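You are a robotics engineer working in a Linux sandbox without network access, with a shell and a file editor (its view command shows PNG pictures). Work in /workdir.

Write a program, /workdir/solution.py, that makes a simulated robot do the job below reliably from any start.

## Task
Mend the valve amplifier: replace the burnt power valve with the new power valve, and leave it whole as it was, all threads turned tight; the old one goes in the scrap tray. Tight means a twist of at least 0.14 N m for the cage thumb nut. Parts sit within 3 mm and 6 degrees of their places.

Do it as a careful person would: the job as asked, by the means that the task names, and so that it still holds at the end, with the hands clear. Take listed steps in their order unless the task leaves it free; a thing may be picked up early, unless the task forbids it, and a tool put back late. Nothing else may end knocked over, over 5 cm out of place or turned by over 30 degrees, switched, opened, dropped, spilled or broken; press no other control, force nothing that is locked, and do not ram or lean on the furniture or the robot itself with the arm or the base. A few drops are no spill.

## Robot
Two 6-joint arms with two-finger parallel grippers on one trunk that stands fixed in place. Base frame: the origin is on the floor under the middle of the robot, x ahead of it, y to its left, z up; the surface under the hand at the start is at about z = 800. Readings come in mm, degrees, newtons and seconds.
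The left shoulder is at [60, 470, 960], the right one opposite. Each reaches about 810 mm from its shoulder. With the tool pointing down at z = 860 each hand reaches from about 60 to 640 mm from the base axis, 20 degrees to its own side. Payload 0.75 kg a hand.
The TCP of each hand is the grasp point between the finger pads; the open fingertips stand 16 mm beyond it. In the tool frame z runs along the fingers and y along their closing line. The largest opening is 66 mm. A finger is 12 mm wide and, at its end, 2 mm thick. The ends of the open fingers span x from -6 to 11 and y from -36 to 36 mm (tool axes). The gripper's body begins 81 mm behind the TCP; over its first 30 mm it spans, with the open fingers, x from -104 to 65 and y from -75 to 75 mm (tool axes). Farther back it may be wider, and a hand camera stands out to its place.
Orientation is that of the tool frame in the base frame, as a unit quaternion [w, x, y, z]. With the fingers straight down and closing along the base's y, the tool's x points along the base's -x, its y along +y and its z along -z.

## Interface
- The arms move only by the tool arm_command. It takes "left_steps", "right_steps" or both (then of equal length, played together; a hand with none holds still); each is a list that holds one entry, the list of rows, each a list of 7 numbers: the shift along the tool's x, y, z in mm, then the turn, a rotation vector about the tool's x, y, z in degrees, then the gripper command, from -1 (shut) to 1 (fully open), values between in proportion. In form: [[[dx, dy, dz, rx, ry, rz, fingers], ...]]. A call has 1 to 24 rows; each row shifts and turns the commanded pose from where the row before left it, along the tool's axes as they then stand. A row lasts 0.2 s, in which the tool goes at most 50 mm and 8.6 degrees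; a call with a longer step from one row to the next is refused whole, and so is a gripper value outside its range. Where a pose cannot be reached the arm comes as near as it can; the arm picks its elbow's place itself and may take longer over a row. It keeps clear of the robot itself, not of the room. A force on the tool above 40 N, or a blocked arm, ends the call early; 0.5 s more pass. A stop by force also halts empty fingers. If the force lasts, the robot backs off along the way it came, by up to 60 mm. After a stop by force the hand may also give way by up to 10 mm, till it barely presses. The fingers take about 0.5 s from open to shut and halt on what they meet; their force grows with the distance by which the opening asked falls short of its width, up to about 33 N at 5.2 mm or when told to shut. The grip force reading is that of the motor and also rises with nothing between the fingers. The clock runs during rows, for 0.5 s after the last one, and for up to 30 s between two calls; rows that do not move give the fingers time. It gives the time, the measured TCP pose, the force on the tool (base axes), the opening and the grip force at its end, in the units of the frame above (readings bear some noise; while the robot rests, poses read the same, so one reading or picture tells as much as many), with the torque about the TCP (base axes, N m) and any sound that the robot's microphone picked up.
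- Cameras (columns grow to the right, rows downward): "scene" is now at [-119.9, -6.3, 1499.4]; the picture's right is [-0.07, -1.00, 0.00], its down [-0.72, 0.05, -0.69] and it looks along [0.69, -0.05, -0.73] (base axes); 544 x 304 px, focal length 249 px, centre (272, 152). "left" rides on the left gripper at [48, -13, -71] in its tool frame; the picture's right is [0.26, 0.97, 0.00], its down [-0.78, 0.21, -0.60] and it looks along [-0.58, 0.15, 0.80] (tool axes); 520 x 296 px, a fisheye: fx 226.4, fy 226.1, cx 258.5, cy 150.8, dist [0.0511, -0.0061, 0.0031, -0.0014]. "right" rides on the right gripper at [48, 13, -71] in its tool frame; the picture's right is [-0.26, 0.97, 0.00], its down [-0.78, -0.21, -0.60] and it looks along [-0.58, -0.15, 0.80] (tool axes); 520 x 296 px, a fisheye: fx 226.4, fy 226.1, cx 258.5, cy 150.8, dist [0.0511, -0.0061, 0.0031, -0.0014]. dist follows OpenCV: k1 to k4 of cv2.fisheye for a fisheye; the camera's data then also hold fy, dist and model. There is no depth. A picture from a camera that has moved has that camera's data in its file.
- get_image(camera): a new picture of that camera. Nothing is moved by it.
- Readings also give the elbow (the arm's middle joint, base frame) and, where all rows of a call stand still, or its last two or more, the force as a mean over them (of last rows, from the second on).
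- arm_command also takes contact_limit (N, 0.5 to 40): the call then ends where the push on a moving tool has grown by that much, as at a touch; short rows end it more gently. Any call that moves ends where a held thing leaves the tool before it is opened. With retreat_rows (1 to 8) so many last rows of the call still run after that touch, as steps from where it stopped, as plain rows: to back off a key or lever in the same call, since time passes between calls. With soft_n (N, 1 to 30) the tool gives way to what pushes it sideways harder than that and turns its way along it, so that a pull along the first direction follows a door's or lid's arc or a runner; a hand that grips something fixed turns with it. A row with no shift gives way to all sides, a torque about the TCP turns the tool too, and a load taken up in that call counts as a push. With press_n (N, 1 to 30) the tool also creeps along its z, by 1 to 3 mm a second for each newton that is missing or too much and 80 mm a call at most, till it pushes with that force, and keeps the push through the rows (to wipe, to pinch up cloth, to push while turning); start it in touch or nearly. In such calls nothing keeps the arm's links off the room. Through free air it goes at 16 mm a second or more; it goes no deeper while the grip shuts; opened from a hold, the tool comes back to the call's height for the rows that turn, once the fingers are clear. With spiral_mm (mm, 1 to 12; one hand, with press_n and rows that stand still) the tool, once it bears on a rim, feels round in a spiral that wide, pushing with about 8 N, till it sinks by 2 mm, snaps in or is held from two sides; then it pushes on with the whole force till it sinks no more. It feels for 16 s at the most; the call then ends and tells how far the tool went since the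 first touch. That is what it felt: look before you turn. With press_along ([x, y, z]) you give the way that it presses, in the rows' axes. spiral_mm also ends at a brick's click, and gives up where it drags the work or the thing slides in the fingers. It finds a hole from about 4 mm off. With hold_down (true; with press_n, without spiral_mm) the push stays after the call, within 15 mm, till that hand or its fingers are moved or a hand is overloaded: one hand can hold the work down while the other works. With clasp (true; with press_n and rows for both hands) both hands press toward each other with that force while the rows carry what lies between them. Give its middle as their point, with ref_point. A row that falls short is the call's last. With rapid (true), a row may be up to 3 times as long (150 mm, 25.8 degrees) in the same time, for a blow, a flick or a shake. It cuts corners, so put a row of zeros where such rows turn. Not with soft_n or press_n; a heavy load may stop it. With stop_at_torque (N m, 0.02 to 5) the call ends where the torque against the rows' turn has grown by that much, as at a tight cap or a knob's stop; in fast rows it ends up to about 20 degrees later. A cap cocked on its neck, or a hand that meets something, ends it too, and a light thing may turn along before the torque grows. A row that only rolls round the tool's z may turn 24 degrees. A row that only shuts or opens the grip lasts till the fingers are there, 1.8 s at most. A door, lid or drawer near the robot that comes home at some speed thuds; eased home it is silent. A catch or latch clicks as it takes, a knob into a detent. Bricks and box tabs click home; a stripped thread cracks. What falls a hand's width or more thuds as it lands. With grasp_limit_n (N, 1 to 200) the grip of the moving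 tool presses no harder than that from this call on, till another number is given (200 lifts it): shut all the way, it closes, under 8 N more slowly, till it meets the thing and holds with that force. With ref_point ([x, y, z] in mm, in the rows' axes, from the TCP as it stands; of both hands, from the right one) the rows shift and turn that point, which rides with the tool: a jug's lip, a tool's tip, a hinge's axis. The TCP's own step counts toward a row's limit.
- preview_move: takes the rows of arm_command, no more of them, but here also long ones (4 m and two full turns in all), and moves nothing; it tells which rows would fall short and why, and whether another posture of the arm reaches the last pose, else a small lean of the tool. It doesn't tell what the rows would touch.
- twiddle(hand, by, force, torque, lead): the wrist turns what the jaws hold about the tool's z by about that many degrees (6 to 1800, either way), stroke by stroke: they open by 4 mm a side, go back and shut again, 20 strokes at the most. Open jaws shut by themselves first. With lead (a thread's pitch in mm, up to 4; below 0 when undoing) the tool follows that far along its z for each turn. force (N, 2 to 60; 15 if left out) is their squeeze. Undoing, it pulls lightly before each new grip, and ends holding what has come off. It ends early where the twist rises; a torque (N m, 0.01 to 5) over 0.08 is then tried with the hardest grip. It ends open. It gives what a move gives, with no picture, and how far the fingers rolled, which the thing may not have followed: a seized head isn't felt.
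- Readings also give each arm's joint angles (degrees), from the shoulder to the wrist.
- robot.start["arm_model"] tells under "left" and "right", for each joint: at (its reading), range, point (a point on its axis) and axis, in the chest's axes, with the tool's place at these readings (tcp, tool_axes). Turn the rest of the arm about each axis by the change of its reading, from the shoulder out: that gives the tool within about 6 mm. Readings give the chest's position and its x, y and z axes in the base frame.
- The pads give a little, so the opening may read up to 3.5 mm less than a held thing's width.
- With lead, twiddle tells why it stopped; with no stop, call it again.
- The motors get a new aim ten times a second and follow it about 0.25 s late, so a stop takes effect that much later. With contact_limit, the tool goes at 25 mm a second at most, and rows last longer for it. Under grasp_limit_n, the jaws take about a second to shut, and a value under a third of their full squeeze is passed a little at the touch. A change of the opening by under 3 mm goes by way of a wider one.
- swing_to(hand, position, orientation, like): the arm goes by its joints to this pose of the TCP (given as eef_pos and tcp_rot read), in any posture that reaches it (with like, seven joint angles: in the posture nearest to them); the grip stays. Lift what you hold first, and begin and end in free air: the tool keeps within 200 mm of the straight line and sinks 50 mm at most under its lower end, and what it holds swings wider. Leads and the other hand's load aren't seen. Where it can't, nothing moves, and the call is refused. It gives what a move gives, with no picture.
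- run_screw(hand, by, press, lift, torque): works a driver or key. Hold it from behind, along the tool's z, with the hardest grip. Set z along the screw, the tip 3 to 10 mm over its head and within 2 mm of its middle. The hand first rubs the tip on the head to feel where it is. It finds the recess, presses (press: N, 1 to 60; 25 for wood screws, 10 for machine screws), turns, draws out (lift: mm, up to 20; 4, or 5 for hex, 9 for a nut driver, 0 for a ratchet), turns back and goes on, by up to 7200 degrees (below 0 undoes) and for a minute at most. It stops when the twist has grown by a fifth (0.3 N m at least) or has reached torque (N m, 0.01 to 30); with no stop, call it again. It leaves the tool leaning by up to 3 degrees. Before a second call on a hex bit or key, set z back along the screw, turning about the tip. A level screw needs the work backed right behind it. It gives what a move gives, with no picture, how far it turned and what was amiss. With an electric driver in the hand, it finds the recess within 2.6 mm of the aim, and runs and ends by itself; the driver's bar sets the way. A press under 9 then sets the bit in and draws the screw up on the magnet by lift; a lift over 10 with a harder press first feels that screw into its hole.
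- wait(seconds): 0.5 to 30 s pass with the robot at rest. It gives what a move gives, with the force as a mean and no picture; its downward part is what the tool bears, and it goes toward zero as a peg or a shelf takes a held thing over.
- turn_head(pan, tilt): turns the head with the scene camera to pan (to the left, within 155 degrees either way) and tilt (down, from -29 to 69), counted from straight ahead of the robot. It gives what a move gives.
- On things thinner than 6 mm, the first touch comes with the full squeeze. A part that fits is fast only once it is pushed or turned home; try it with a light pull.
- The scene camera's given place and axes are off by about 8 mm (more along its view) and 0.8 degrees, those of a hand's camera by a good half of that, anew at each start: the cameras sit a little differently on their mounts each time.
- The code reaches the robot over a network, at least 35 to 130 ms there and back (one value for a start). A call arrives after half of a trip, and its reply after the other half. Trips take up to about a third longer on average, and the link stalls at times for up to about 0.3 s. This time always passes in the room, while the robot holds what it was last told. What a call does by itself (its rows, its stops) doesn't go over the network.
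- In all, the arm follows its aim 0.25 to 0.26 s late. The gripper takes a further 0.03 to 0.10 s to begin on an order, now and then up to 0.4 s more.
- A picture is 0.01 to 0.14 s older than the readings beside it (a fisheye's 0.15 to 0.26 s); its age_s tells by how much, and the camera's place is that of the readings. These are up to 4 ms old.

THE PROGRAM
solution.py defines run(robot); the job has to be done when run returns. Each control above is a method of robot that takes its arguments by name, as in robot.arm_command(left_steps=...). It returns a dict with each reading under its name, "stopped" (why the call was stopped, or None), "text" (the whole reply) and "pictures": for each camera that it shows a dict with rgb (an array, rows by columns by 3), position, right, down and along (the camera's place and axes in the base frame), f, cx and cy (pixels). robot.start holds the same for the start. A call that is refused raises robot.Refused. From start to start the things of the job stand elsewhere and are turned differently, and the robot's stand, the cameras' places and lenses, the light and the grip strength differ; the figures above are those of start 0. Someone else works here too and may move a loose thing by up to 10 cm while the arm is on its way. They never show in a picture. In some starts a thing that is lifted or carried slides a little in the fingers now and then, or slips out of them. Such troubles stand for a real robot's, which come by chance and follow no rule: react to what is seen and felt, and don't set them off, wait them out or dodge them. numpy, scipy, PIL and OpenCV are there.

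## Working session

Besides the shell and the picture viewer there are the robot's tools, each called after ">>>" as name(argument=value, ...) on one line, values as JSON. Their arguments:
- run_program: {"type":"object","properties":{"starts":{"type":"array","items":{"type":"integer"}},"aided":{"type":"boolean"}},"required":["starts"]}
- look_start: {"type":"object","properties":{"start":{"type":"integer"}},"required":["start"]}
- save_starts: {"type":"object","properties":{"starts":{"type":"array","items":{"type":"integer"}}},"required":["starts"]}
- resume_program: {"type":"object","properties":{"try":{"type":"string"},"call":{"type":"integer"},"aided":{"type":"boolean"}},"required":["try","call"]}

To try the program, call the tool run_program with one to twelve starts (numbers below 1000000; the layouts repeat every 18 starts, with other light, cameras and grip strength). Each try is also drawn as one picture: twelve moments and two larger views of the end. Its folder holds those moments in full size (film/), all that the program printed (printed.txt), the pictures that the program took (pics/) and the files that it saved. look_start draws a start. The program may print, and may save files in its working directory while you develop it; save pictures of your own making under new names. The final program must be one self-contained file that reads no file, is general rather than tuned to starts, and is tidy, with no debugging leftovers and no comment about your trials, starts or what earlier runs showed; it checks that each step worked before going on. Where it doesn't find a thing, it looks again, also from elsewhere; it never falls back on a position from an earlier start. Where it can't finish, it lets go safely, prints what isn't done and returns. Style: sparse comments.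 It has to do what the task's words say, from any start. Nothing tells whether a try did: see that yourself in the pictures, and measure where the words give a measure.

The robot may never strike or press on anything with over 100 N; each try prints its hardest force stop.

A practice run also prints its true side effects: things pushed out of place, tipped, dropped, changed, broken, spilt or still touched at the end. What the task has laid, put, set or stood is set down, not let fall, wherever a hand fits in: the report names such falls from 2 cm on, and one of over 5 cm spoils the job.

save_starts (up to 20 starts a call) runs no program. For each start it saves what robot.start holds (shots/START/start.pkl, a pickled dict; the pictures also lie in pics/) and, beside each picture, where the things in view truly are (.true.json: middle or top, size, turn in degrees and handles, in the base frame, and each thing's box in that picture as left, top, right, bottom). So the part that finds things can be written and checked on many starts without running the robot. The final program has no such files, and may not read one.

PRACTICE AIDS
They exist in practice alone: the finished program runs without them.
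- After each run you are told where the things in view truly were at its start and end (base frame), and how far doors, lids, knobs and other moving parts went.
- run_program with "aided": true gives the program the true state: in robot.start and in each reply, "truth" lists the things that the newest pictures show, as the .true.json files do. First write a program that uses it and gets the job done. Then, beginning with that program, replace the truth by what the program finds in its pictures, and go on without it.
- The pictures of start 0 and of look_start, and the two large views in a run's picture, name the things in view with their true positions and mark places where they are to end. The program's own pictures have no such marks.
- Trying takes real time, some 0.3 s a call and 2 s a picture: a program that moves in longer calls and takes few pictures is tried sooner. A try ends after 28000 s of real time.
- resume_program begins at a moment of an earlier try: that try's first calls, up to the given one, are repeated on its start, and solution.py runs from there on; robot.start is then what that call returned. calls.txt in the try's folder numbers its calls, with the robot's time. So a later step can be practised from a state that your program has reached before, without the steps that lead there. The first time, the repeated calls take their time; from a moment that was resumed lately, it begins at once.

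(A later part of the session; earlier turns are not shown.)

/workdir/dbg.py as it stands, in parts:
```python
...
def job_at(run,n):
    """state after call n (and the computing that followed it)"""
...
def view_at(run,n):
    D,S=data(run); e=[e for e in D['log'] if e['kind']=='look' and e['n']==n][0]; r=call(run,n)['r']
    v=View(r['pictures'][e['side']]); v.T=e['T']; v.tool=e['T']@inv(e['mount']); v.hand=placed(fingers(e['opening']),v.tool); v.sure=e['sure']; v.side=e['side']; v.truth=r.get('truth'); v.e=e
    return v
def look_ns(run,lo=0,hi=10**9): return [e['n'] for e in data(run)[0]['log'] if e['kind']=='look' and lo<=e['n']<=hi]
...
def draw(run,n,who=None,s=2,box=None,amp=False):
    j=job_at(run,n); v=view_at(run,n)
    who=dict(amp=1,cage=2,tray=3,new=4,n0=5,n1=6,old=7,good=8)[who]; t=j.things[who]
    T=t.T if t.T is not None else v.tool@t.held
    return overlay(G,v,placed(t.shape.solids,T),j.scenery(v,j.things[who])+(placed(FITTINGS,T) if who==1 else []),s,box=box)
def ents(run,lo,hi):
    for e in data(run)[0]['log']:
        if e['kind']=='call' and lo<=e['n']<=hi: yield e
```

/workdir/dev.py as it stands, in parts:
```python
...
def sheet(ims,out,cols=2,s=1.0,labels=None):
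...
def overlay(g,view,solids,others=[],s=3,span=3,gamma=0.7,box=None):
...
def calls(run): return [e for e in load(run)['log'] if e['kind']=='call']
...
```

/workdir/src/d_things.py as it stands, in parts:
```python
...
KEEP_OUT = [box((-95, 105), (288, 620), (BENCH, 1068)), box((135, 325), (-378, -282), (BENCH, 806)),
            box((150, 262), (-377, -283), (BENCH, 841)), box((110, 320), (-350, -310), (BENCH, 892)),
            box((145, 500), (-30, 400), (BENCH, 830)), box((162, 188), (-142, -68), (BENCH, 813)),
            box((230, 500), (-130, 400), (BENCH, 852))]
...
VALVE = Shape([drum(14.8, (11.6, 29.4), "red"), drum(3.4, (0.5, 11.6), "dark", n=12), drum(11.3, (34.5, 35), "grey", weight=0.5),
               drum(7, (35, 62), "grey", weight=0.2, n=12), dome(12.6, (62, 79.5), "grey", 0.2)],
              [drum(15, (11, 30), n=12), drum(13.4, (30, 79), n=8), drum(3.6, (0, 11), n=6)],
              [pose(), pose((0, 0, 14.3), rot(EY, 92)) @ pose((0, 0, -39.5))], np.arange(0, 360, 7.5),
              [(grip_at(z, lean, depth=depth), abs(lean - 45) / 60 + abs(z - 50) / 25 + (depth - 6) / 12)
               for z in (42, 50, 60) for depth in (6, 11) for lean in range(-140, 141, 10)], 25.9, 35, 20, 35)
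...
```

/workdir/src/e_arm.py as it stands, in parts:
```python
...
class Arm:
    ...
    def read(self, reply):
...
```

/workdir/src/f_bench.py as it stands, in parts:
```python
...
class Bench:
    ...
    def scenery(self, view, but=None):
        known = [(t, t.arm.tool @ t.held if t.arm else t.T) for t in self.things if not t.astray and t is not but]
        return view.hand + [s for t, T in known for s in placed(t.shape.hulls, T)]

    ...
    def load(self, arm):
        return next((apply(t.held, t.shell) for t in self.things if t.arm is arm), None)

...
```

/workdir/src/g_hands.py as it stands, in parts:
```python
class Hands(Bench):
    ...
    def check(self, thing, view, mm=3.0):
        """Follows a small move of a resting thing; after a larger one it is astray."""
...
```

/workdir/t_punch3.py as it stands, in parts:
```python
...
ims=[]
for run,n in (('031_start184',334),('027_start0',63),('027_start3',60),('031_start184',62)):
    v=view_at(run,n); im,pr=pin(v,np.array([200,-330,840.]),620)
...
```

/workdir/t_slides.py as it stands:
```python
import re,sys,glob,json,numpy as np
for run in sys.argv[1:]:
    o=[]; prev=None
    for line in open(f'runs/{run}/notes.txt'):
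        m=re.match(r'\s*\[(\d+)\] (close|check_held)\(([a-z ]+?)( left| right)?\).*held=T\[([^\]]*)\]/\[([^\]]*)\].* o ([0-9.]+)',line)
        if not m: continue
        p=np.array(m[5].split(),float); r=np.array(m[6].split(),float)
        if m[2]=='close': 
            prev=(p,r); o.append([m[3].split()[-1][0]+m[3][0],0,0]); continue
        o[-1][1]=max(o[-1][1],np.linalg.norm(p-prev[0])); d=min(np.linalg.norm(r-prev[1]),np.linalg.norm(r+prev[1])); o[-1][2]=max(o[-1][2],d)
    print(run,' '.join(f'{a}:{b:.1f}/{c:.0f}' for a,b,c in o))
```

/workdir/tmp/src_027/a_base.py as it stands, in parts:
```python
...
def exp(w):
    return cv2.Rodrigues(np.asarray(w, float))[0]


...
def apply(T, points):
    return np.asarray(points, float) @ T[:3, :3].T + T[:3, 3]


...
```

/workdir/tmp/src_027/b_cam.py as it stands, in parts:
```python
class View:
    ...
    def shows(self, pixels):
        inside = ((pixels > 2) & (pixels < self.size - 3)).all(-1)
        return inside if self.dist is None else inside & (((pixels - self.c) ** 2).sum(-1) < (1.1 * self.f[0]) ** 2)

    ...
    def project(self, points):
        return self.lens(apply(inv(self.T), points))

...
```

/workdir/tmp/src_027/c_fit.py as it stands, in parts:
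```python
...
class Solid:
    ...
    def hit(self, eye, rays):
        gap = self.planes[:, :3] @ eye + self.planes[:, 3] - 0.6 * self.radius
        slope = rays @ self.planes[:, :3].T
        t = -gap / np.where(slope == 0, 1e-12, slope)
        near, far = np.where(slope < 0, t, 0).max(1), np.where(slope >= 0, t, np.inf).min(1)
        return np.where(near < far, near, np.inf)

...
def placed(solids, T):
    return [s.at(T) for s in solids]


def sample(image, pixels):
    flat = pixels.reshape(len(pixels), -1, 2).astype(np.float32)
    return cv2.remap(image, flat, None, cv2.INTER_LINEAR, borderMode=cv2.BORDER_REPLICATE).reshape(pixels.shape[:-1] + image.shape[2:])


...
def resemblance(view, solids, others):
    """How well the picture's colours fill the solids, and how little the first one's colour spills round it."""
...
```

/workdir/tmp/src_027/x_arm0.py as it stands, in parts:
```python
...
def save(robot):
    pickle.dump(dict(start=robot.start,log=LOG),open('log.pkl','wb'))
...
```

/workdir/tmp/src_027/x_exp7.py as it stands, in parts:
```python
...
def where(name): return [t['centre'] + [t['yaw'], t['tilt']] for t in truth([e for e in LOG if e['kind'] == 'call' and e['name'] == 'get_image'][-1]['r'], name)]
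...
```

```bash
cd /workdir; cp solution.py tmp/ok032.py; mkdir -p tmp/src_032 && cp src/[a-h]_*.py src/x_log.py tmp/src_032/; python3 t_slides.py 032_start{203,243,262,301,320,339,358,377,390}; for s in 339 377; do echo "== $s"; awk '/step 8/{f=1} /step 9/{f=0} f' runs/032_start$s/notes.txt | grep -v ' look ' | sed 's/  */ /g' | cut -c1-220; grep -E 'find\(new|SOUND' runs/032_start$s/notes.txt | head -1| sed 's/  */ /g'; done; grep -h SOUND runs/032*/notes.txt | awk '{print $3,$4,$5}' | sort | uniq -c
```

```text
032_start203 nt:0.2/0 nt:0.1/0 cc:0.4/0 vb:0.1/0 vn:2.6/2 cc:0.6/0 nt:0.1/0 nt:0.3/0
032_start243 nt:0.1/0 nt:0.1/0 cc:0.7/0 vb:1.0/0 vn:0.2/0 cc:0.3/0 nt:0.2/0 nt:1.1/0
032_start262 nt:0.4/0 nt:0.3/0 cc:0.2/0 vb:0.1/0 vn:0.2/0 cc:0.5/0 nt:0.4/0 nt:0.4/0
032_start301 nt:1.5/0 nt:0.3/0 cc:0.5/0 vb:0.9/1 vn:0.2/0 cc:0.3/1 nt:1.9/1 nt:0.3/0
032_start320 nt:0.1/0 nt:0.2/0 cc:0.4/0 vb:0.3/0 vn:0.4/0 cc:0.4/0 nt:0.1/0 nt:0.3/0
032_start339 nt:0.3/0 nt:0.1/0 cc:0.1/0 vb:0.4/0 vn:0.3/0 vn:0.0/0 cc:0.7/0 nt:0.1/0 nt:0.0/0
032_start358 nt:1.5/0 nt:0.1/0 cc:1.0/1 vb:0.2/0 vn:0.0/0 cc:4.7/0 nt:0.3/0 nt:0.3/0
032_start377 nt:0.3/0 nt:0.2/0 cc:0.4/0 vb:0.2/0 vn:0.2/0 vn:1.8/1 cc:0.7/0 nt:0.2/0 nt:0.3/0
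032_start390 nt:0.2/0 nt:0.3/0 cc:0.5/1 vb:0.2/0
== 339
== [333] t=837 step 8 fit the new valve
 [333] plan(new valve amplifier 1.00) -> (left T[-4.51 0. 55.15]/[ 0. 110. 0.] T[-47.79 126.56 826.06]/[-129.9 1.9 124. ]) T=T[-47.79 126.56 826.06]/[-129.9 1.9 124. ]
 [338] check(new valve ) -> None T=T[-48.45 129.2 825.99]/[ 130.1 -0.9 -124.3] fit 13 0.15 slid 0.56 [2.74 0.97]
 [342] check(new valve 1.50) -> None T=T[-48.61 128.9 825.91]/[-129.9 1.6 124.1] fit 54 0.56 slid 0.53 [0.16 0.1 ]
 [346] close(new valve left) -> None held=T[-5.3 0. 55.41]/[ 0. 109.9 0. ] F [0. 0.5 0.2] o 25.6
 [349] check_held(new valve) -> held=T[-5.31 0.08 55.45]/[ 0.1 109.9 0. ] F [ 0.1 -1.4 -0.4] o 25.6 fit 51 0.53 slid 0.58 [1.4 0.42]
 [352] check_held(new valve) -> held=T[-5.28 0.18 55.51]/[ 0.1 109.9 0.1] F [-0.5 1.8 -0.7] o 25.6 fit 45 0.48 slid 0.46 [0.26 0.23]
 [356] check_held(new valve) -> held=T[-5.25 0.22 55.55]/[ 0.1 109.9 0.1] F [-0.4 -0.3 -1.5] o 25.6 fit 43 0.47 slid 0.49 [0.32 0.35]
 [366] SOUND snap
 [366] lower(new valve 15) -> 0.34 held=T[-5.25 0.22 55.55]/[ 0.1 109.9 0.1] F [-7.3 6.2 6.4] o 25.6
 [366] goes_in(new valve 11) -> True held=T[-5.25 0.22 55.55]/[ 0.1 109.9 0.1]
 [367] put(new valve amplifier 11) -> left T=T[ -0.29 -27.41 855.5 ]/[ 0. 0. -0.1]
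 [369] check !! Trouble('the new valve is not where it was')
 [371] recover() -> None
== [371] t=910 step 8 fit the new valve
 [380] confirm(new valve) -> True T=T[ -0.4 -27.33 855.1 ]/[-0. 0. -0.2]
 [380] find(new valve) -> None T=T[ -0.4 -27.33 855.1 ]/[-0. 0. -0.2]
 [380] plan(new valve amplifier 1.00) -> (right T[-2.48 0. 56.38]/[ 0. 130. 0.] T[ -0.4 -27.33 855.1 ]/[-0. 0. 14.8]) T=T[ -0.4 -27.33 855.1 ]/[-0. 0. -0.2]
 [383] check(new valve ) -> None T=T[ -0.33 -27.3 855.12]/[-0. 0. 14.8] fit 24 0.48 slid 0.6 [1.21 0. ]
 [387] check(new valve 1.50) -> None T=T[ 1.38 -27.04 855.13]/[-0. 0. 14.8] fit 21 0.31 slid 0.58 [1.4 0. ]
 [391] close(new valve right) -> None held=T[-2.82 0.01 55.88]/[ 0.3 130.1 0.2] F [-1.6 -3. 0.7] o 25.6
 [392] SOUND pop
 [394] check_held(new valve) -> held=T[-2.81 0. 55.88]/[ 0.3 130.1 0.2] F [ 1.4 1.1 -1.9] o 25.6 fit 41 0.54 slid 0.53 [1.27 0.23]
 [396] check_held(new valve) -> held=T[-2.8 0.02 55.87]/[ 0.3 130.1 0.2] F [ 0.3 1.2 -1.4] o 25.6 fit 41 0.54 slid 0.54 [1.88 0.37]
 [400] check_held(new valve) -> held=T[-2.79 0.03 55.86]/[ 0.3 130.1 0.2] F [-0.1 -0.8 -1.5] o 25.6 fit 41 0.54 slid 0.53 [1.28 0.26]
 [411] SOUND snap
 [412] lower(new valve 15) -> -0.01 held=T[-2.79 0.03 55.86]/[ 0.3 130.1 0.2] F [-0.7 -2.9 4.4] o 25.6
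 [412] goes_in(new valve 11) -> True held=T[-2.79 0.03 55.86]/[ 0.3 130.1 0.2]
 [413] put(new valve amplifier 11) -> right T=T[ -0.29 -27.46 855.5 ]/[ 0. 0. 14.9]
 [415] check(new valve ) -> None T=T[ -0.09 -27.2 855.52]/[ 0. 0. 14.9] fit 29 0.52 slid 0.55 [0.65 0. ]
 [86] find(new valve) -> None T=T[-47.79 126.56 826.06]/[-129.9 1.9 124. ]
== 377
== [330] t=826 step 8 fit the new valve
 [330] plan(new valve amplifier 1.00) -> (right T[-6. 0. 53.3]/[ 0. 90. 0.] T[ 117.12 -136.29 823.64]/[ 84.9 53.7 -76.6]) T=T[ 117.12 -136.29 823.64]/[ 82.6 60.2 -82. ]
 [333] check(new valve ) -> None T=T[ 113.36 -134.76 823.73]/[ 85.2 53.7 -76.7] fit 11 0.14 slid 0.76 [4.06 0.3 ]
 [343] STOPPED stopped in row 3 (right hand): the force on the tool passed its limit at 49 N (the readings are from after the stop); the commanded pose is now the measured one
 [346] recover() -> None
== [346] t=860 step 8 fit the new valve
 [346] plan(new valve amplifier 1.00) -> None T=T[ 113.36 -134.76 823.73]/[ 85.2 53.7 -76.7]
 [346] plan(new valve amplifier 0.45) -> (right T[-11. 0. 53.3]/[ 0. 90. 0.] T[ 113.36 -134.76 823.73]/[ 69.8 86. -102.5]) T=T[ 113.36 -134.76 823.73]/[ 85.2 53.7 -76.7]
 [348] check(new valve ) -> None T=T[ 113.55 -134.25 823.83]/[ 69.2 86.2 -102.1] fit 50 0.69 slid 0.7 [0.18 0.25]
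 [356] check(new valve 1.50) -> None T=T[ 113.79 -134.39 823.72]/[ 69.4 86. -102.4] fit 60 0.75 slid 0.78 [0.45 0.29]
 [358] close(new valve right) -> None held=T[-11.6 0.01 53.51]/[ 0. 89.9 -0.1] F [-2.6 -1.9 -0.9] o 25.9
 [361] check_held(new valve) -> held=T[-11.62 0.05 53.65]/[ 0. 89.9 -0.1] F [ 3.6 1. -0.5] o 25.9 fit 70 0.73 slid 0.79 [0.58 0.47]
 [364] check_held(new valve) -> held=T[-11.61 0.02 53.65]/[ 0. 89.9 -0.1] F [-0.3 -0.1 -2.6] o 25.9 fit 36 0.45 slid 0.43 [0.48 0.57]
 [366] check_held(new valve) -> held=T[-11.61 0. 53.66]/[ 0. 89.9 -0.1] F [ 0.4 0.1 -0.9] o 25.9 fit 31 0.43 slid 0.41 [1.12 1.26]
 [380] SOUND snap
 [381] lower(new valve 15) -> -0.51 held=T[-11.61 0. 53.66]/[ 0. 89.9 -0.1] F [-1.9 -3.5 5.7] o 25.5
 [381] goes_in(new valve 11) -> True held=T[-11.61 0. 53.66]/[ 0. 89.9 -0.1]
 [382] put(new valve amplifier 11) -> right T=T[ 0.25 -27.36 855.5 ]/[ 0. 0. 29.9]
 [384] check !! Trouble('the new valve is not where it was')
 [386] recover() -> None
== [386] t=945 step 8 fit the new valve
 [394] confirm(new valve) -> True T=T[ 2.78 -27.33 852.7 ]/[ 0. 0. -0.]
 [394] find(new valve) -> None T=T[ 2.78 -27.33 852.7 ]/[ 0. 0. -0.]
 [394] plan(new valve amplifier 1.00) -> (right T[-1.33 0. 56.72]/[ 0. 140. 0.] T[ 2.78 -27.33 852.7 ]/[ 0. 0. 112.5]) T=T[ 2.78 -27.33 852.7 ]/[ 0. 0. -0.]
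 [397] check !! Trouble('the new valve is not where it was')
 [399] recover() -> None
== [399] t=976 step 8 fit the new valve
 [406] confirm(new valve) -> True T=T[ 1.25 -26.7 855.01]/[-0. 0. 0.]
 [406] find(new valve) -> None T=T[ 1.25 -26.7 855.01]/[-0. 0. 0.]
 [406] plan(new valve amplifier 1.00) -> (right T[-1.33 0. 56.72]/[ 0. 140. 0.] T[ 1.25 -26.7 855.01]/[ 0. 0. 112.5]) T=T[ 1.25 -26.7 855.01]/[-0. 0. 0.]
 [409] check(new valve ) -> None T=T[ 1.36 -26.6 855.03]/[ -0. 0. 112.5] fit 36 0.68 slid 0.69 [0.37 0. ]
 [412] check(new valve 1.50) -> None T=T[ 1.29 -24.81 855.03]/[ -0. 0. 112.5] fit 17 0.2 slid 0.61 [1.72 0. ]
 [418] close(new valve right) -> None held=T[-0.94 -0. 56.5 ]/[ -0.2 139.9 0.3] F [-0.2 -1.3 3.8] o 25.5
 [419] SOUND pop
 [421] check_held(new valve) -> held=T[ 0.81 0.03 56.33]/[ -0.2 140.8 0.3] F [-0.3 -0.3 -1.2] o 25.5 fit 37 0.36 slid 0.63 [0.83 0.92]
 [423] check_held(new valve) -> held=T[ 0.83 0. 56.36]/[ -0.2 140.8 0.3] F [ 0.8 0.5 -0.5] o 25.5 fit 44 0.53 slid 0.52 [0.3 0.23]
 [431] check_held(new valve) -> held=T[ 0.82 -0.03 56.34]/[ -0.2 140.8 0.3] F [-0.2 -0.3 -0.6] o 25.5 fit 56 0.62 slid 0.61 [0.22 0.53]
 [441] SOUND snap
 [443] lower(new valve 15) -> -0.36 held=T[ 0.82 -0.03 56.34]/[ -0.2 140.8 0.3] F [-0.4 -3.8 13.1] o 25.5
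 [443] goes_in(new valve 11) -> True held=T[ 0.82 -0.03 56.34]/[ -0.2 140.8 0.3]
 [444] put(new valve amplifier 11) -> right T=T[ 1.26 -26.79 855.5 ]/[ 0. 0. 120.1]
 [446] check(new valve ) -> None T=T[ 1.13 -26.83 855.5 ]/[ 0. 0. 120.1] fit 34 0.64 slid 0.67 [0.08 0. ]
 [69] find(new valve) -> None T=T[ 117.12 -136.29 823.64]/[ 82.6 60.2 -82. ]
     11 pop  
     10 snap  
```

```bash
cd /workdir && export OMP_NUM_THREADS=1 && awk '/step 9/{f=1} /step 10/{f=0} f' runs/032_start358/notes.txt | grep -v ' look ' | sed 's/  */ /g' | cut -c1-200; python3 - <<'E'
from dbg import *
run='032_start377'
for e in ents(run,330,346):
    r=e['r']; 
    if 'right_eef_pos' in r: print(e['n'],e['name'],len(e['kw'].get('right_steps',[[]])[0]),r['right_eef_pos'],r['right_wrist_force'],r['right_joint angles'],r['right_opening'])
j=job_at(run,342); a=j.arms[1]; print(a.tool, a.sag)
ims=[draw('032_start339',369,'new',2),draw('032_start377',384,'new',2),draw('032_start377',333,'new',2),draw('032_start377',348,'new',2)]
sheet(ims,'a.png',2,0.62)
E
```

```text
== [362] t=845 step 9 put the cage back
 [362] plan(cage amplifier 1.00) -> (right T[ 0. -3.19 83.15]/[-119.3 -119.3 -15.7] T[ 0.36 -439.83 800.06]/[-0. 0. 90.1]) T=T[ 0.36 -439.83 800.06]/[-0. 0. 90.1]
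 [366] check(cage ) -> None T=T[ 0.25 -439.79 800.16]/[-0. 0. 90.1] fit 272 0.67 slid 0.67 [0.06 0.03]
 [370] check(cage 1.50) -> None T=T[ 0.22 -439.79 800.34]/[-0. 0. 90.1] fit 353 0.69 slid 0.7 [0.32 0.05]
 [372] close(cage right) -> None held=T[ 0.01 -3.48 83.16]/[-119.1 -119.5 -15.5] F [-0.8 -0.9 -0.8] o 51.2
 [375] check_held(cage) -> held=T[ 0.06 -3.53 82.96]/[-119.2 -119.8 -15.5] F [-0.5 0.3 -1.1] o 51.2 fit 362 0.74 slid 0.73 [0.24 0.16]
 [378] check_held(cage) -> held=T[ 0.06 -3.46 82.85]/[-119.3 -119.8 -15.6] F [-3.3 -5.5 -4. ] o 51.2 fit 291 0.61 slid 0.6 [0.07 0.09]
 [382] check_held(cage) -> held=T[-0.01 -3.35 87.86]/[-119.3 -119.9 -15.4] F [-1. -1.2 -2.2] o 51.2 fit 53 0.13 slid 0.6 [5.01 0.24]
 [399] lower(cage 13.20) -> -0.20 held=T[-0.01 -3.35 87.86]/[-119.3 -119.9 -15.4] F [1.8 2.8 6.8] o 51.2
 [399] goes_in(cage 9.20) -> True held=T[-0.01 -3.35 87.86]/[-119.3 -119.9 -15.4]
 [400] put(cage amplifier 9.20) -> right T=T[ -1.67 0.03 852.7 ]/[0. 0. 0.3]
 [402] check(cage ) -> None T=T[ -1.26 1.2 852.66]/[-0. 0. 0.2] fit 168 0.47 slid 0.46 [0.15 0.07]
331 arm_command 2 [227.3, -179.9, 922.1] [1.4, 2.3, -0.2] [61.6, -1.0, 0.0, 118.8, -3.0, 58.0, 66.1] 35.3
332 arm_command 23 [449.5, -203.3, 865.0] [-0.4, -0.5, -1.2] [36.2, 26.0, 0.0, 91.9, -5.3, 56.0, 150.4] 35.3
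334 arm_command 6 [444.4, -200.9, 862.2] [0.8, 1.0, -1.1] [36.9, 26.0, 0.0, 92.5, -5.3, 55.7, 151.0] 35.3
335 arm_command 4 [445.2, -202.9, 861.5] [2.7, 1.5, -0.6] [36.5, 26.0, 0.0, 92.7, -5.1, 55.5, 150.8] 35.3
336 arm_command 4 [444.7, -201.2, 866.2] [-0.3, -0.7, -0.5] [36.8, 25.5, 0.0, 92.6, -5.4, 55.7, 151.2] 35.3
337 arm_command 9 [448.9, -202.4, 843.9] [-6.7, -4.6, 14.1] [36.3, 27.8, 0.0, 93.4, -5.4, 52.4, 150.6] 36.0
338 arm_command 4 [449.0, -202.3, 843.8] [-9.9, -7.3, 16.6] [36.4, 27.8, 0.0, 93.5, -5.7, 52.2, 150.8] 36.0
339 arm_command 4 [449.3, -202.3, 843.8] [-11.0, -7.0, 21.0] [36.4, 27.8, 0.0, 93.5, -5.5, 52.1, 150.6] 36.4
340 arm_command 4 [449.4, -202.2, 843.8] [-14.4, -9.8, 18.5] [36.4, 27.8, 0.0, 93.5, -5.5, 52.1, 150.6] 36.4
341 arm_command 4 [449.3, -202.1, 843.8] [-13.6, -9.4, 22.8] [36.3, 27.8, 0.0, 93.5, -5.5, 51.9, 150.6] 36.4
342 arm_command 4 [449.5, -202.0, 843.7] [-15.8, -11.8, 25.4] [36.4, 27.9, 0.0, 93.4, -5.5, 52.1, 150.6] 36.4
343 arm_command 4 [450.5, -202.6, 844.7] [-0.6, -0.7, 4.7] [36.3, 27.7, 0.0, 93.6, -5.7, 51.7, 150.7] 39.5
344 wait 0 [450.0, -202.0, 844.5] [-0.9, -1.3, 0.3] [36.4, 27.7, 0.0, 93.6, -5.7, 51.8, 150.8] 36.4
345 swing_to 0 [450.8, -201.8, 844.2] [-8.9, -7.3, 15.9] [36.4, 27.8, 0.0, 93.6, -5.8, 51.6, 151.2] 36.8
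346 arm_command 8 [445.5, -199.7, 847.2] [-0.1, -0.4, -0.4] [36.9, 27.7, 0.0, 93.0, -5.6, 53.6, 152.2] 34.6
[[   0.3     0.94    0.13   95.63]
 [   0.95   -0.3    -0.03 -184.15]
 [   0.02    0.13   -0.99  842.26]
 [   0.      0.      0.      1.  ]] [-0.05 -1.03  0.32  0.1   1.41 -1.22]
```

View /workdir/tmp/a.png

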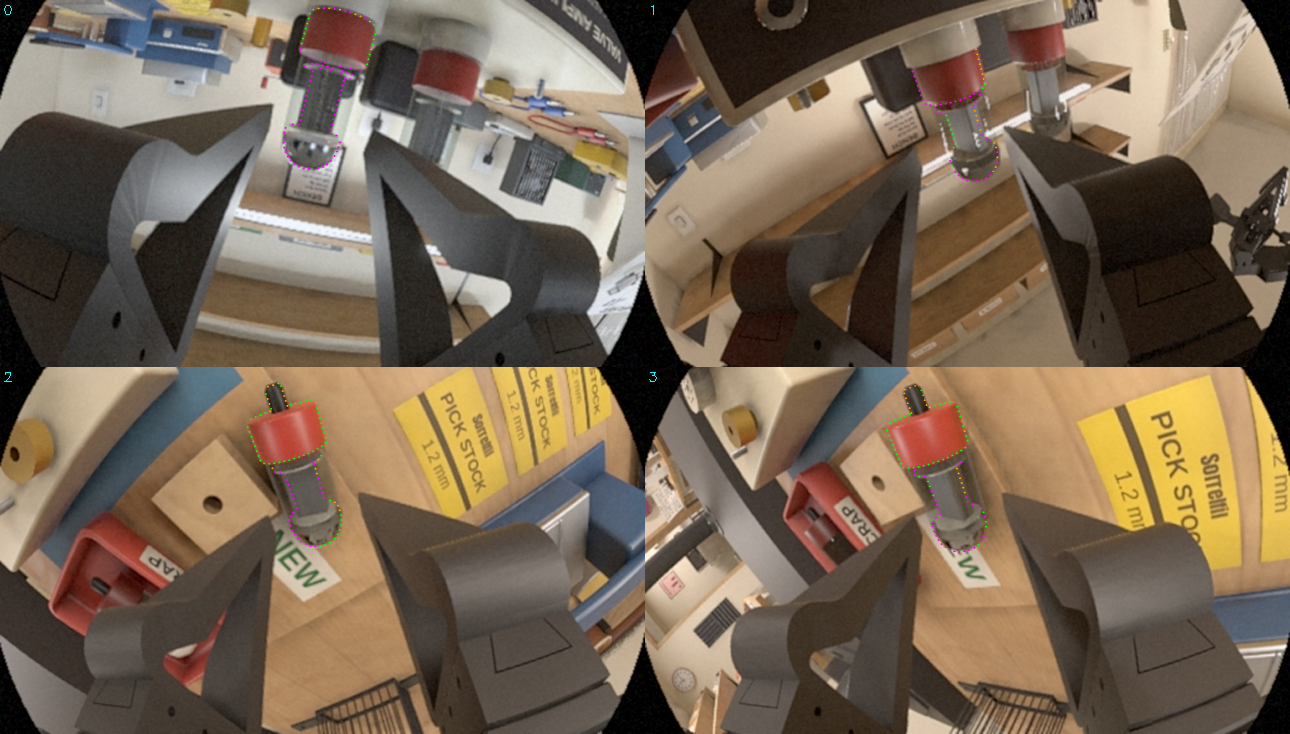

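```bash
cd /workdir && export OMP_NUM_THREADS=1 && for s in 203 243 262 301 320 339 358 377 390; do grep -E ' find\(new' runs/032_start$s/notes.txt | head -1 | sed 's/  */ /g' | cut -c1-110; done; python3 - <<'E'
from dbg import *
for run,n in (('032_start339',369),('032_start377',384),('032_start377',397)):
    j=job_at(run,n); v=view_at(run,n); t=j.new; t.astray=False; t.scenes=[]
    try: j.check(t,v)
    except Trouble: pass
    print(run,n,j.found.share,j.found.count,j.slid.share,resemblance(v,placed(t.shape.solids,j.found.T),j.scenery(v,t)),v.cast)
    for run in ('032_start339','032_start377'):
        pass
for run in ('032_start339','032_start377'):
    o=[]
    for n in look_ns(run):
        v=view_at(run,n)
        if v.side==('left' if '339' in run else 'right'): o.append((n,round(float(v.T[2,2]),1),*v.cast.round(2).tolist()))
    for x in o[::3]+[x for x in o if x[1]>-0.2][:6]: print(run[-3:],'%d %.1f  %.2f %.2f %.2f'%x,end=' | ')
    print()
E
```

```text
 [75] find(new valve) -> None T=T[-82.48 -6.76 823.72]/[-77. 65.1 75.8]
 [71] find(new valve) -> None T=T[ 186.47 -200.42 817.24]/[-94.6 52.8 90.1]
 [67] find(new valve) -> None T=T[ 137.31 -210.2 800. ]/[-0. 0. 0.]
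 [70] find(new valve) -> None T=T[126.53 -70.71 800. ]/[0. 0. 0.]
 [73] find(new valve) -> None T=T[-93.74 -9.71 824.88]/[ 58.3 76.5 -57.6]
 [86] find(new valve) -> None T=T[-47.79 126.56 826.06]/[-129.9 1.9 124. ]
 [70] find(new valve) -> None T=T[ 150.15 -188.86 800.01]/[-0. 0. -0.]
 [69] find(new valve) -> None T=T[ 117.12 -136.29 823.64]/[ 82.6 60.2 -82. ]
 [75] find(new valve) -> None T=T[ 222.15 -237.8 814.2 ]/[ 77.9 63.5 -77.4]
032_start339 369 0.2992957746478872 17 0.2807017543859648 0.7542848967885629 [ 4.37 -0.06  0.03]
032_start377 384 0.13440860215053757 13 0.35891647855530456 0.5248193394473193 [ 4.54 -0.09  0.13]
032_start377 397 0.3727272727272726 17 0.31761006289308175 0.6080535126236316 [ 4.86 -0.06  0.1 ]
339 2 -0.8  4.96 -0.11 0.10 | 339 13 -0.8  4.94 -0.11 0.11 | 339 21 -0.7  4.90 -0.11 0.12 | 339 28 -0.6  4.81 -0.11 0.11 | 339 189 -0.8  4.95 -0.11 0.13 | 339 204 -0.8  4.97 -0.12 0.13 | 339 228 -0.8  4.99 -0.12 0.13 | 339 253 -0.8  4.93 -0.12 0.13 | 339 264 -0.8  4.96 -0.11 0.13 | 339 342 -1.0  4.91 -0.10 0.11 | 339 356 0.3  4.52 -0.07 0.05 | 339 376 -0.7  4.84 -0.11 0.11 | 339 597 -0.8  5.08 -0.12 0.13 | 339 608 -0.8  4.96 -0.12 0.13 | 339 634 -0.8  5.07 -0.12 0.13 | 339 672 -0.8  4.97 -0.12 0.13 | 339 352 0.3  4.57 -0.07 0.08 | 339 356 0.3  4.52 -0.07 0.05 | 339 369 0.3  4.37 -0.06 0.03 | 
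377 4 -0.8  4.66 0.02 -0.01 | 377 39 -0.8  4.89 0.01 -0.03 | 377 48 -0.5  4.63 -0.02 0.06 | 377 55 -0.5  4.66 -0.01 0.02 | 377 61 -0.7  4.59 0.03 -0.02 | 377 67 -0.9  4.84 -0.00 -0.01 | 377 75 -0.8  4.88 -0.02 0.04 | 377 98 -0.8  4.82 -0.02 0.04 | 377 130 -0.8  4.84 -0.02 0.04 | 377 149 -0.8  4.94 -0.02 0.03 | 377 267 -0.9  4.72 -0.01 0.01 | 377 284 -0.9  4.63 0.04 -0.03 | 377 297 -0.8  4.76 -0.01 0.02 | 377 305 0.1  4.58 -0.06 0.11 | 377 319 -1.0  4.76 -0.00 0.05 | 377 348 -0.6  4.78 0.01 -0.02 | 377 364 0.6  4.63 -0.09 0.12 | 377 390 -0.7  4.67 0.01 -0.01 | 377 397 -0.2  4.86 -0.06 0.10 | 377 406 -0.7  4.75 0.02 -0.02 | 377 421 -0.3  4.74 -0.07 0.11 | 377 446 -0.3  4.72 -0.04 0.08 | 377 459 -0.9  4.62 0.04 -0.03 | 377 478 -0.9  4.82 -0.01 0.01 | 377 496 -0.8  5.00 -0.02 0.03 | 377 509 -0.8  4.90 -0.03 0.04 | 377 538 -0.8  4.88 -0.03 0.04 | 377 576 -0.8  4.94 -0.03 0.04 | 377 302 0.1  4.66 -0.05 0.10 | 377 305 0.1  4.58 -0.06 0.11 | 377 314 0.1  4.72 -0.05 0.10 | 377 364 0.6  4.63 -0.09 0.12 | 377 366 0.6  4.62 -0.09 0.12 | 377 384 0.6  4.54 -0.09 0.13 | 
```

```bash
cd /workdir && export OMP_NUM_THREADS=1 && grep -E 'confirm|find|step' runs/032_start390/notes.txt | sed 's/  */ /g' | cut -c1-120 | sed -n '4,8p;14,32p'; python3 - <<'E'
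from dbg import *
run='032_start390'
ns=look_ns(run,60,75); print(ns)
j=job_at(run,75); ims=[]
for n in ns[-4:]:
    v=view_at(run,n); print(n,v.side,v.T[:3,3],np.linalg.norm(v.T[:3,3]-j.new.T[:3,3]))
    c=v.project(j.new.T[:3,3][None])[0]
    ims.append(overlay(G,v,placed(VALVE.solids,j.new.T),j.scenery(v,j.new),4,box=(c[0]-70,c[1]-50,c[0]+70,c[1]+50)))
sheet(ims,'a.png',2)
E
```

```text
 [61] find(scrap tray) -> None T=T[ -27.21 -210.85 808.29]/[-0. -0. 47.1]
== [61] t=142 step 2 find the new valve
 [67] confirm(new valve) -> False lost
 [75] confirm(new valve) -> True T=T[ 222.15 -237.8 814.2 ]/[ 77.9 63.5 -77.4]
 [75] find(new valve) -> None T=T[ 222.15 -237.8 814.2 ]/[ 77.9 63.5 -77.4]
== [331] t=807 step 8 fit the new valve
== [333] t=820 step 8 fit the new valve
 [340] confirm(new valve) -> True T=T[ 224.43 -237.05 812.69]/[ 76.6 64.6 -76.3]
 [340] find(new valve) -> None T=T[ 224.43 -237.05 812.69]/[ 76.6 64.6 -76.3]
== [342] t=851 step 8 fit the new valve
 [348] confirm(new valve) -> True T=T[ 221.53 -236.88 814.14]/[ 76.3 65.4 -75.3]
 [348] find(new valve) -> None T=T[ 221.53 -236.88 814.14]/[ 76.3 65.4 -75.3]
== [350] t=873 step 8 fit the new valve
 [356] confirm(new valve) -> True T=T[ 222.09 -237.4 812.9 ]/[ 75.2 65.3 -75.2]
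 [356] find(new valve) -> None T=T[ 222.09 -237.4 812.9 ]/[ 75.2 65.3 -75.2]
== [358] t=897 step 8 fit the new valve
 [364] confirm(new valve) -> True T=T[ 236.04 -236.85 814.68]/[ 76.1 65. -75.6]
 [364] find(new valve) -> None T=T[ 236.04 -236.85 814.68]/[ 76.1 65. -75.6]
== [366] t=919 step 8 fit the new valve
 [372] confirm(new valve) -> True T=T[ 221.55 -237.23 814.06]/[ 74.4 65.7 -74.8]
 [372] find(new valve) -> None T=T[ 221.55 -237.23 814.06]/[ 74.4 65.7 -74.8]
== [374] t=943 step 8 fit the new valve
 [380] confirm(new valve) -> True T=T[ 221.76 -236.84 813.9 ]/[ 74.6 65.9 -74.6]
 [380] find(new valve) -> None T=T[ 221.76 -236.84 813.9 ]/[ 74.6 65.9 -74.6]
[61, 63, 65, 67, 69, 71, 73, 75]
69 right [ -38.51 -294.17  960.3 ] 304.07847084894524
71 right [-209.95 -196.5  1014.71] 478.13868093201495
73 right [  -8.37 -299.15  978.9 ] 289.876794384576
75 right [ -16.56 -214.82  973.55] 287.9292206486837
```

View /workdir/tmp/a.png

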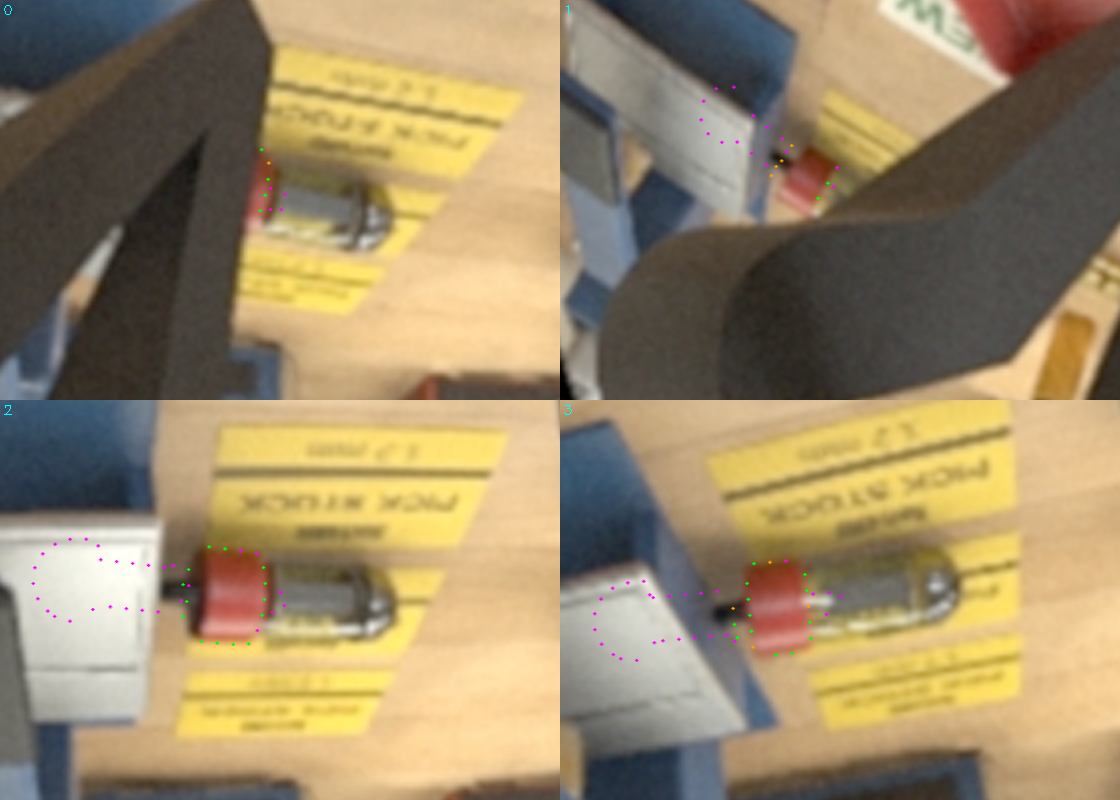

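```bash
cd /workdir && export OMP_NUM_THREADS=1 && python3 - <<'E'
import json,numpy as np,collections
D=collections.defaultdict(list)
for s in range(18):
    A=[t for c in ('scene','left','right') for t in json.load(open(f'/workdir/shots/{s}/pics/000_{c}.true.json'))['things']]
    c=np.array([t['centre'] for t in A if t['name']=='valve cage'][0])*(1,1,0)
    for t in A:
        if 'size' in t and 'centre' in t and not any(k in t['name'] for k in('valve','nut','tray')):
            p=t['centre']-c; D[(t['name'],round(p[0]/15),round(p[1]/15))].append((*p,*t['size'],t['yaw']))
for k,v in sorted(D.items(),key=lambda kv:kv[0][1:]):
    v=np.array(v); print(k[0],len(v),v.mean(0).round(),'spread',np.ptp(v[:,:2],axis=0))
E
cat > t_plate.py <<'E'
from dbg import *
import glob,os,re
for run in sorted(os.path.basename(p) for p in glob.glob('runs/03[12]_start*')):
    if '390' in run: continue
    n=int(re.search(r'\[(\d+)\] find\(new',open(f'runs/{run}/notes.txt').read())[1]); j=job_at(run,n); T=j.new.T; o=[]
    for m in look_ns(run,0,n)[-2:]:
        v=view_at(run,m)
        for zs in (range(40,60,2),range(64,77,2)):
            t=sample(v.tone,v.project(apply(T,[(x,y,z) for z in zs for x in(-2,2) for y in (-2,2)]))[:,None])[:,0]-v.cast
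            o.append('%5.2f..%5.2f %5.2f %5.2f'%(*np.percentile(t[:,0],(10,90)),*np.median(t[:,1:],0)))
    print(run[-3:],'up' if T[2,2]>.7 else 'ly',' | '.join(o))
E
python3 t_plate.py
```

```text
amplifier service board 54 [  5.   0. 812. 540. 220.  25. -90.] spread [0. 0.]
pickup bobbin 45 [170.  10. 807.  70.  18.  14. -87.] spread [0. 0.]
jack plug 24 [163. 270. 807.  14.  14.  62. -90.] spread [0. 0.]
jack plug 9 [163. 310. 807.  14.  14.  62. -90.] spread [0. 0.]
plastic card 42 [ 185. -220.  801.   85.   54.    1.  -89.] spread [0. 0.]
guitar bridge 51 [ 175. -105.  806.   70.   22.   13.  -90.] spread [0. 0.]
felt polishing pad 3 [ 195. -460.  820.   56.   56.   40.  -90.] spread [0. 0.]
cell tester 48 [195. 150. 814.  85.  90.  28. -90.] spread [0. 0.]
pickup bobbin 15 [220.  10. 807.  70.  18.  14. -88.] spread [0. 0.]
brass slide 18 [ 245. -105.  825.   22.   22.   50.  -90.] spread [0. 0.]
plastic card 3 [ 250. -220.  801.   85.   54.    1.  -91.] spread [0. 0.]
wax tin 3 [ 305. -465.  810.   80.   80.   20.  -90.] spread [0. 0.]
ukulele 3 [ 375. -640.  831.  172.  451.   62.  -90.] spread [0. 0.]
184 ly -0.59..-0.34  0.06 -0.08 | -0.31.. 0.44  0.06 -0.08 | -0.65..-0.55  0.06 -0.07 | -1.16..-0.09  0.18 -0.24
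224 ly -0.89..-0.71  0.15 -0.18 | -0.88..-0.55  0.18 -0.24 | -0.85..-0.61  0.15 -0.19 | -0.65.. 0.06  0.13 -0.14
281 ly -0.40..-0.26  0.03 -0.07 | -1.42.. 0.13  0.07 -0.08 | -0.74..-0.34  0.07 -0.11 | -1.25..-0.07  0.07 -0.12
203 ly -0.14..-0.10  0.02 -0.06 | -0.47.. 0.37  0.07 -0.10 | -0.72..-0.59  0.07 -0.10 | -0.90..-0.13  0.12 -0.16
243 ly -0.59..-0.41  0.10 -0.06 | -1.07..-0.41  0.15 -0.16 | -0.77..-0.49  0.11 -0.14 | -1.16..-0.25  0.13 -0.16
262 up -0.97..-0.64  0.19 -0.22 | -1.47..-0.76  0.13 -0.14 | -0.85..-0.17  0.19 -0.24 | -1.59..-0.05  0.10 -0.07
301 up -1.16..-0.95  0.16 -0.20 | -1.42..-0.55  0.12 -0.17 | -0.71.. 0.21  0.10 -0.09 | -1.61..-0.65  0.12 -0.11
320 ly -0.53..-0.23  0.04 -0.08 | -0.58..-0.10  0.08 -0.15 | -0.71..-0.65  0.07 -0.11 | -0.84..-0.21  0.19 -0.26
339 ly -1.02..-0.41  0.06 -0.06 | -1.67..-0.24  0.07 -0.07 | -0.84..-0.69  0.06 -0.07 | -0.87.. 0.05  0.11 -0.13
358 up -0.94..-0.35  0.14 -0.14 | -1.28..-0.38  0.13 -0.10 | -1.07..-0.70  0.21 -0.25 | -1.54..-0.40  0.14 -0.15
377 ly -0.69..-0.58  0.09 -0.11 | -0.55..-0.25  0.11 -0.17 | -0.08..-0.02  0.03 -0.05 | -1.02..-0.15  0.16 -0.22
```

```bash
cd /workdir && export OMP_NUM_THREADS=1 && cat > t_mosaic.py <<'E'
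from dbg import *
s=1.3
ys=np.arange(450,-520,-1/s); xs=np.arange(380,-140,-1/s)
P=np.stack([*np.meshgrid(xs,ys,indexing='ij'),np.full((len(xs),len(ys)),806.)],-1)
best=np.full(P.shape[:2],-9.); out=np.zeros(P.shape)
for run in ('032_start339','031_start184','032_start243'):
  for n in look_ns(run,0,90):
    v=view_at(run,n)
    if n<10 or v.T[2,3]<1000: continue
    Q=P[::6,::6]; px=v.project(Q); d=Q-v.T[:3,3]; r=np.linalg.norm(d,axis=2); rays=(d/r[...,None]).reshape(-1,3)
    ok=v.shows(px)&np.isinf([h.hit(v.T[:3,3],rays) for h in v.hand]).all(0).reshape(Q.shape[:2])
    ok=cv2.erode(ok.astype(np.uint8),np.ones((7,7)))
    sc=np.where(ok,-d[...,2]/r-r/1500,-9); sc=cv2.resize(sc,P.shape[1::-1],interpolation=cv2.INTER_NEAREST)
    m=sc>best; im=sample(v.rgb,v.project(P)); im=im/np.exp(np.array([v.cast[1],0,v.cast[2]])+v.cast[0]-4.9); out[m]=im[m]; best[m]=sc[m]
out=np.ascontiguousarray(out.clip(0,255).astype(np.uint8))
pr=lambda x,y:(int((450-y)*s),int((380-x)*s))
for b in KEEP_OUT:
    lo,hi=b.points.min(0),b.points.max(0); cv2.rectangle(out,pr(*lo[:2]),pr(*hi[:2]),(0,255,0),1)
for x in range(-100,380,50): cv2.putText(out,str(x),pr(x,448),0,.4,(0,255,255))
for y in range(-500,450,100): cv2.putText(out,'|%d'%y,pr(370,y),0,.4,(0,255,255))
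Image.fromarray(out).save('tmp/a.png')
E
python3 t_mosaic.py
```

```text
(no output)
```

View /workdir/tmp/a.png

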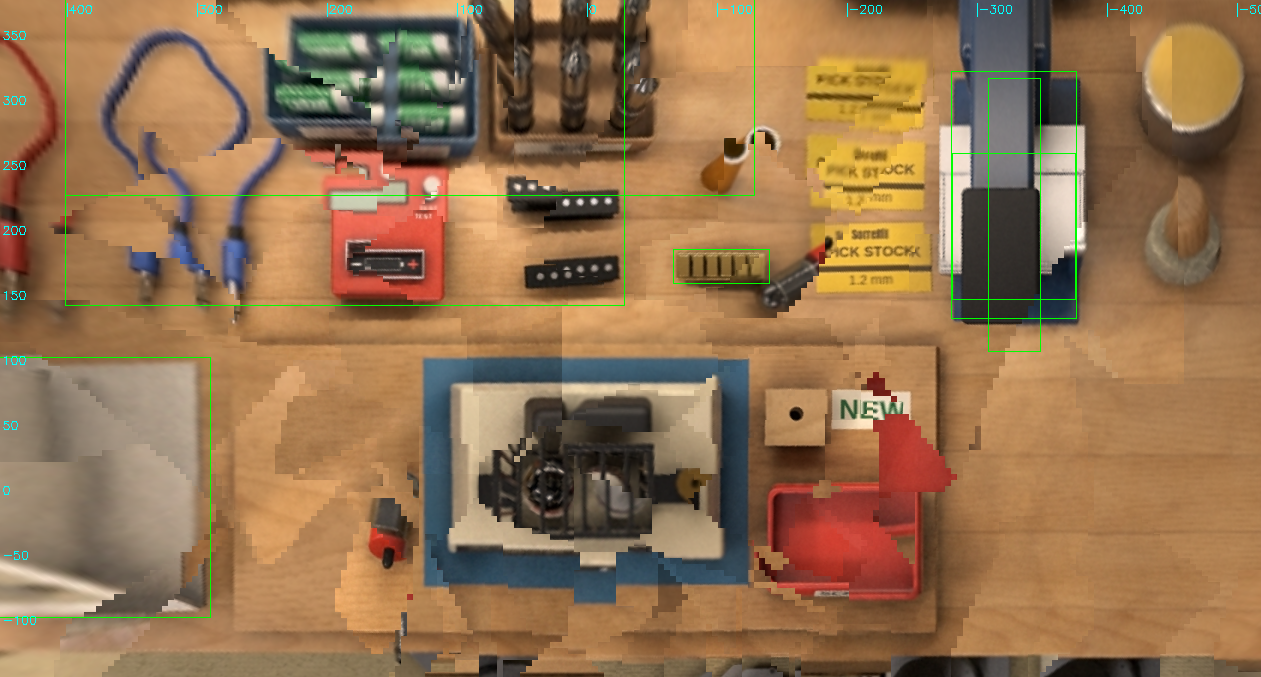

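```bash
cd /workdir && export OMP_NUM_THREADS=1 && cat > t_force.py <<'E'
from dev import *
import glob,os,re,sys
for run in sys.argv[1:]:
    marks=[(int(m[1]),m[2]) for l in open(f'runs/{run}/notes.txt') if (m:=re.match(r'(?:==)?\s*\[(\d+)\] (?:t=\d+ )?(step \d+|[a-z_]+)',l)) and m[2] not in('look',)]
    o=[]
    for e in calls(run):
        if e['name']!='arm_command': continue
        side='left' if 'left_steps' in e['kw'] else 'right'; F=np.array(e['r'][side+'_wrist_force'])
        if np.linalg.norm(F)>11:
            nxt=[m for n,m in marks if n>=e['n']][:1]
            if nxt and nxt[0] not in ('lower','tighten','comes_off','goes_in'): o.append(f"{e['n']}:{nxt[0]}:{np.linalg.norm(F):.0f}")
    print(run[-3:],' '.join(o))
E
python3 t_force.py 031_start{184,224,281} 032_start{203,243,262,301,320,339,358,377,390}
```

```text
184 347:close:11 350:close:11 351:close:12
224 
281 312:check_held:16
203 
243 
262 293:check_held:12
301 299:check_held:14
320 287:check_held:15
339 313:check_held:12
358 310:check_held:12
377 337:recover:16 338:recover:21 339:recover:25 340:recover:25 341:recover:28 342:recover:32
390 310:check_held:14
```

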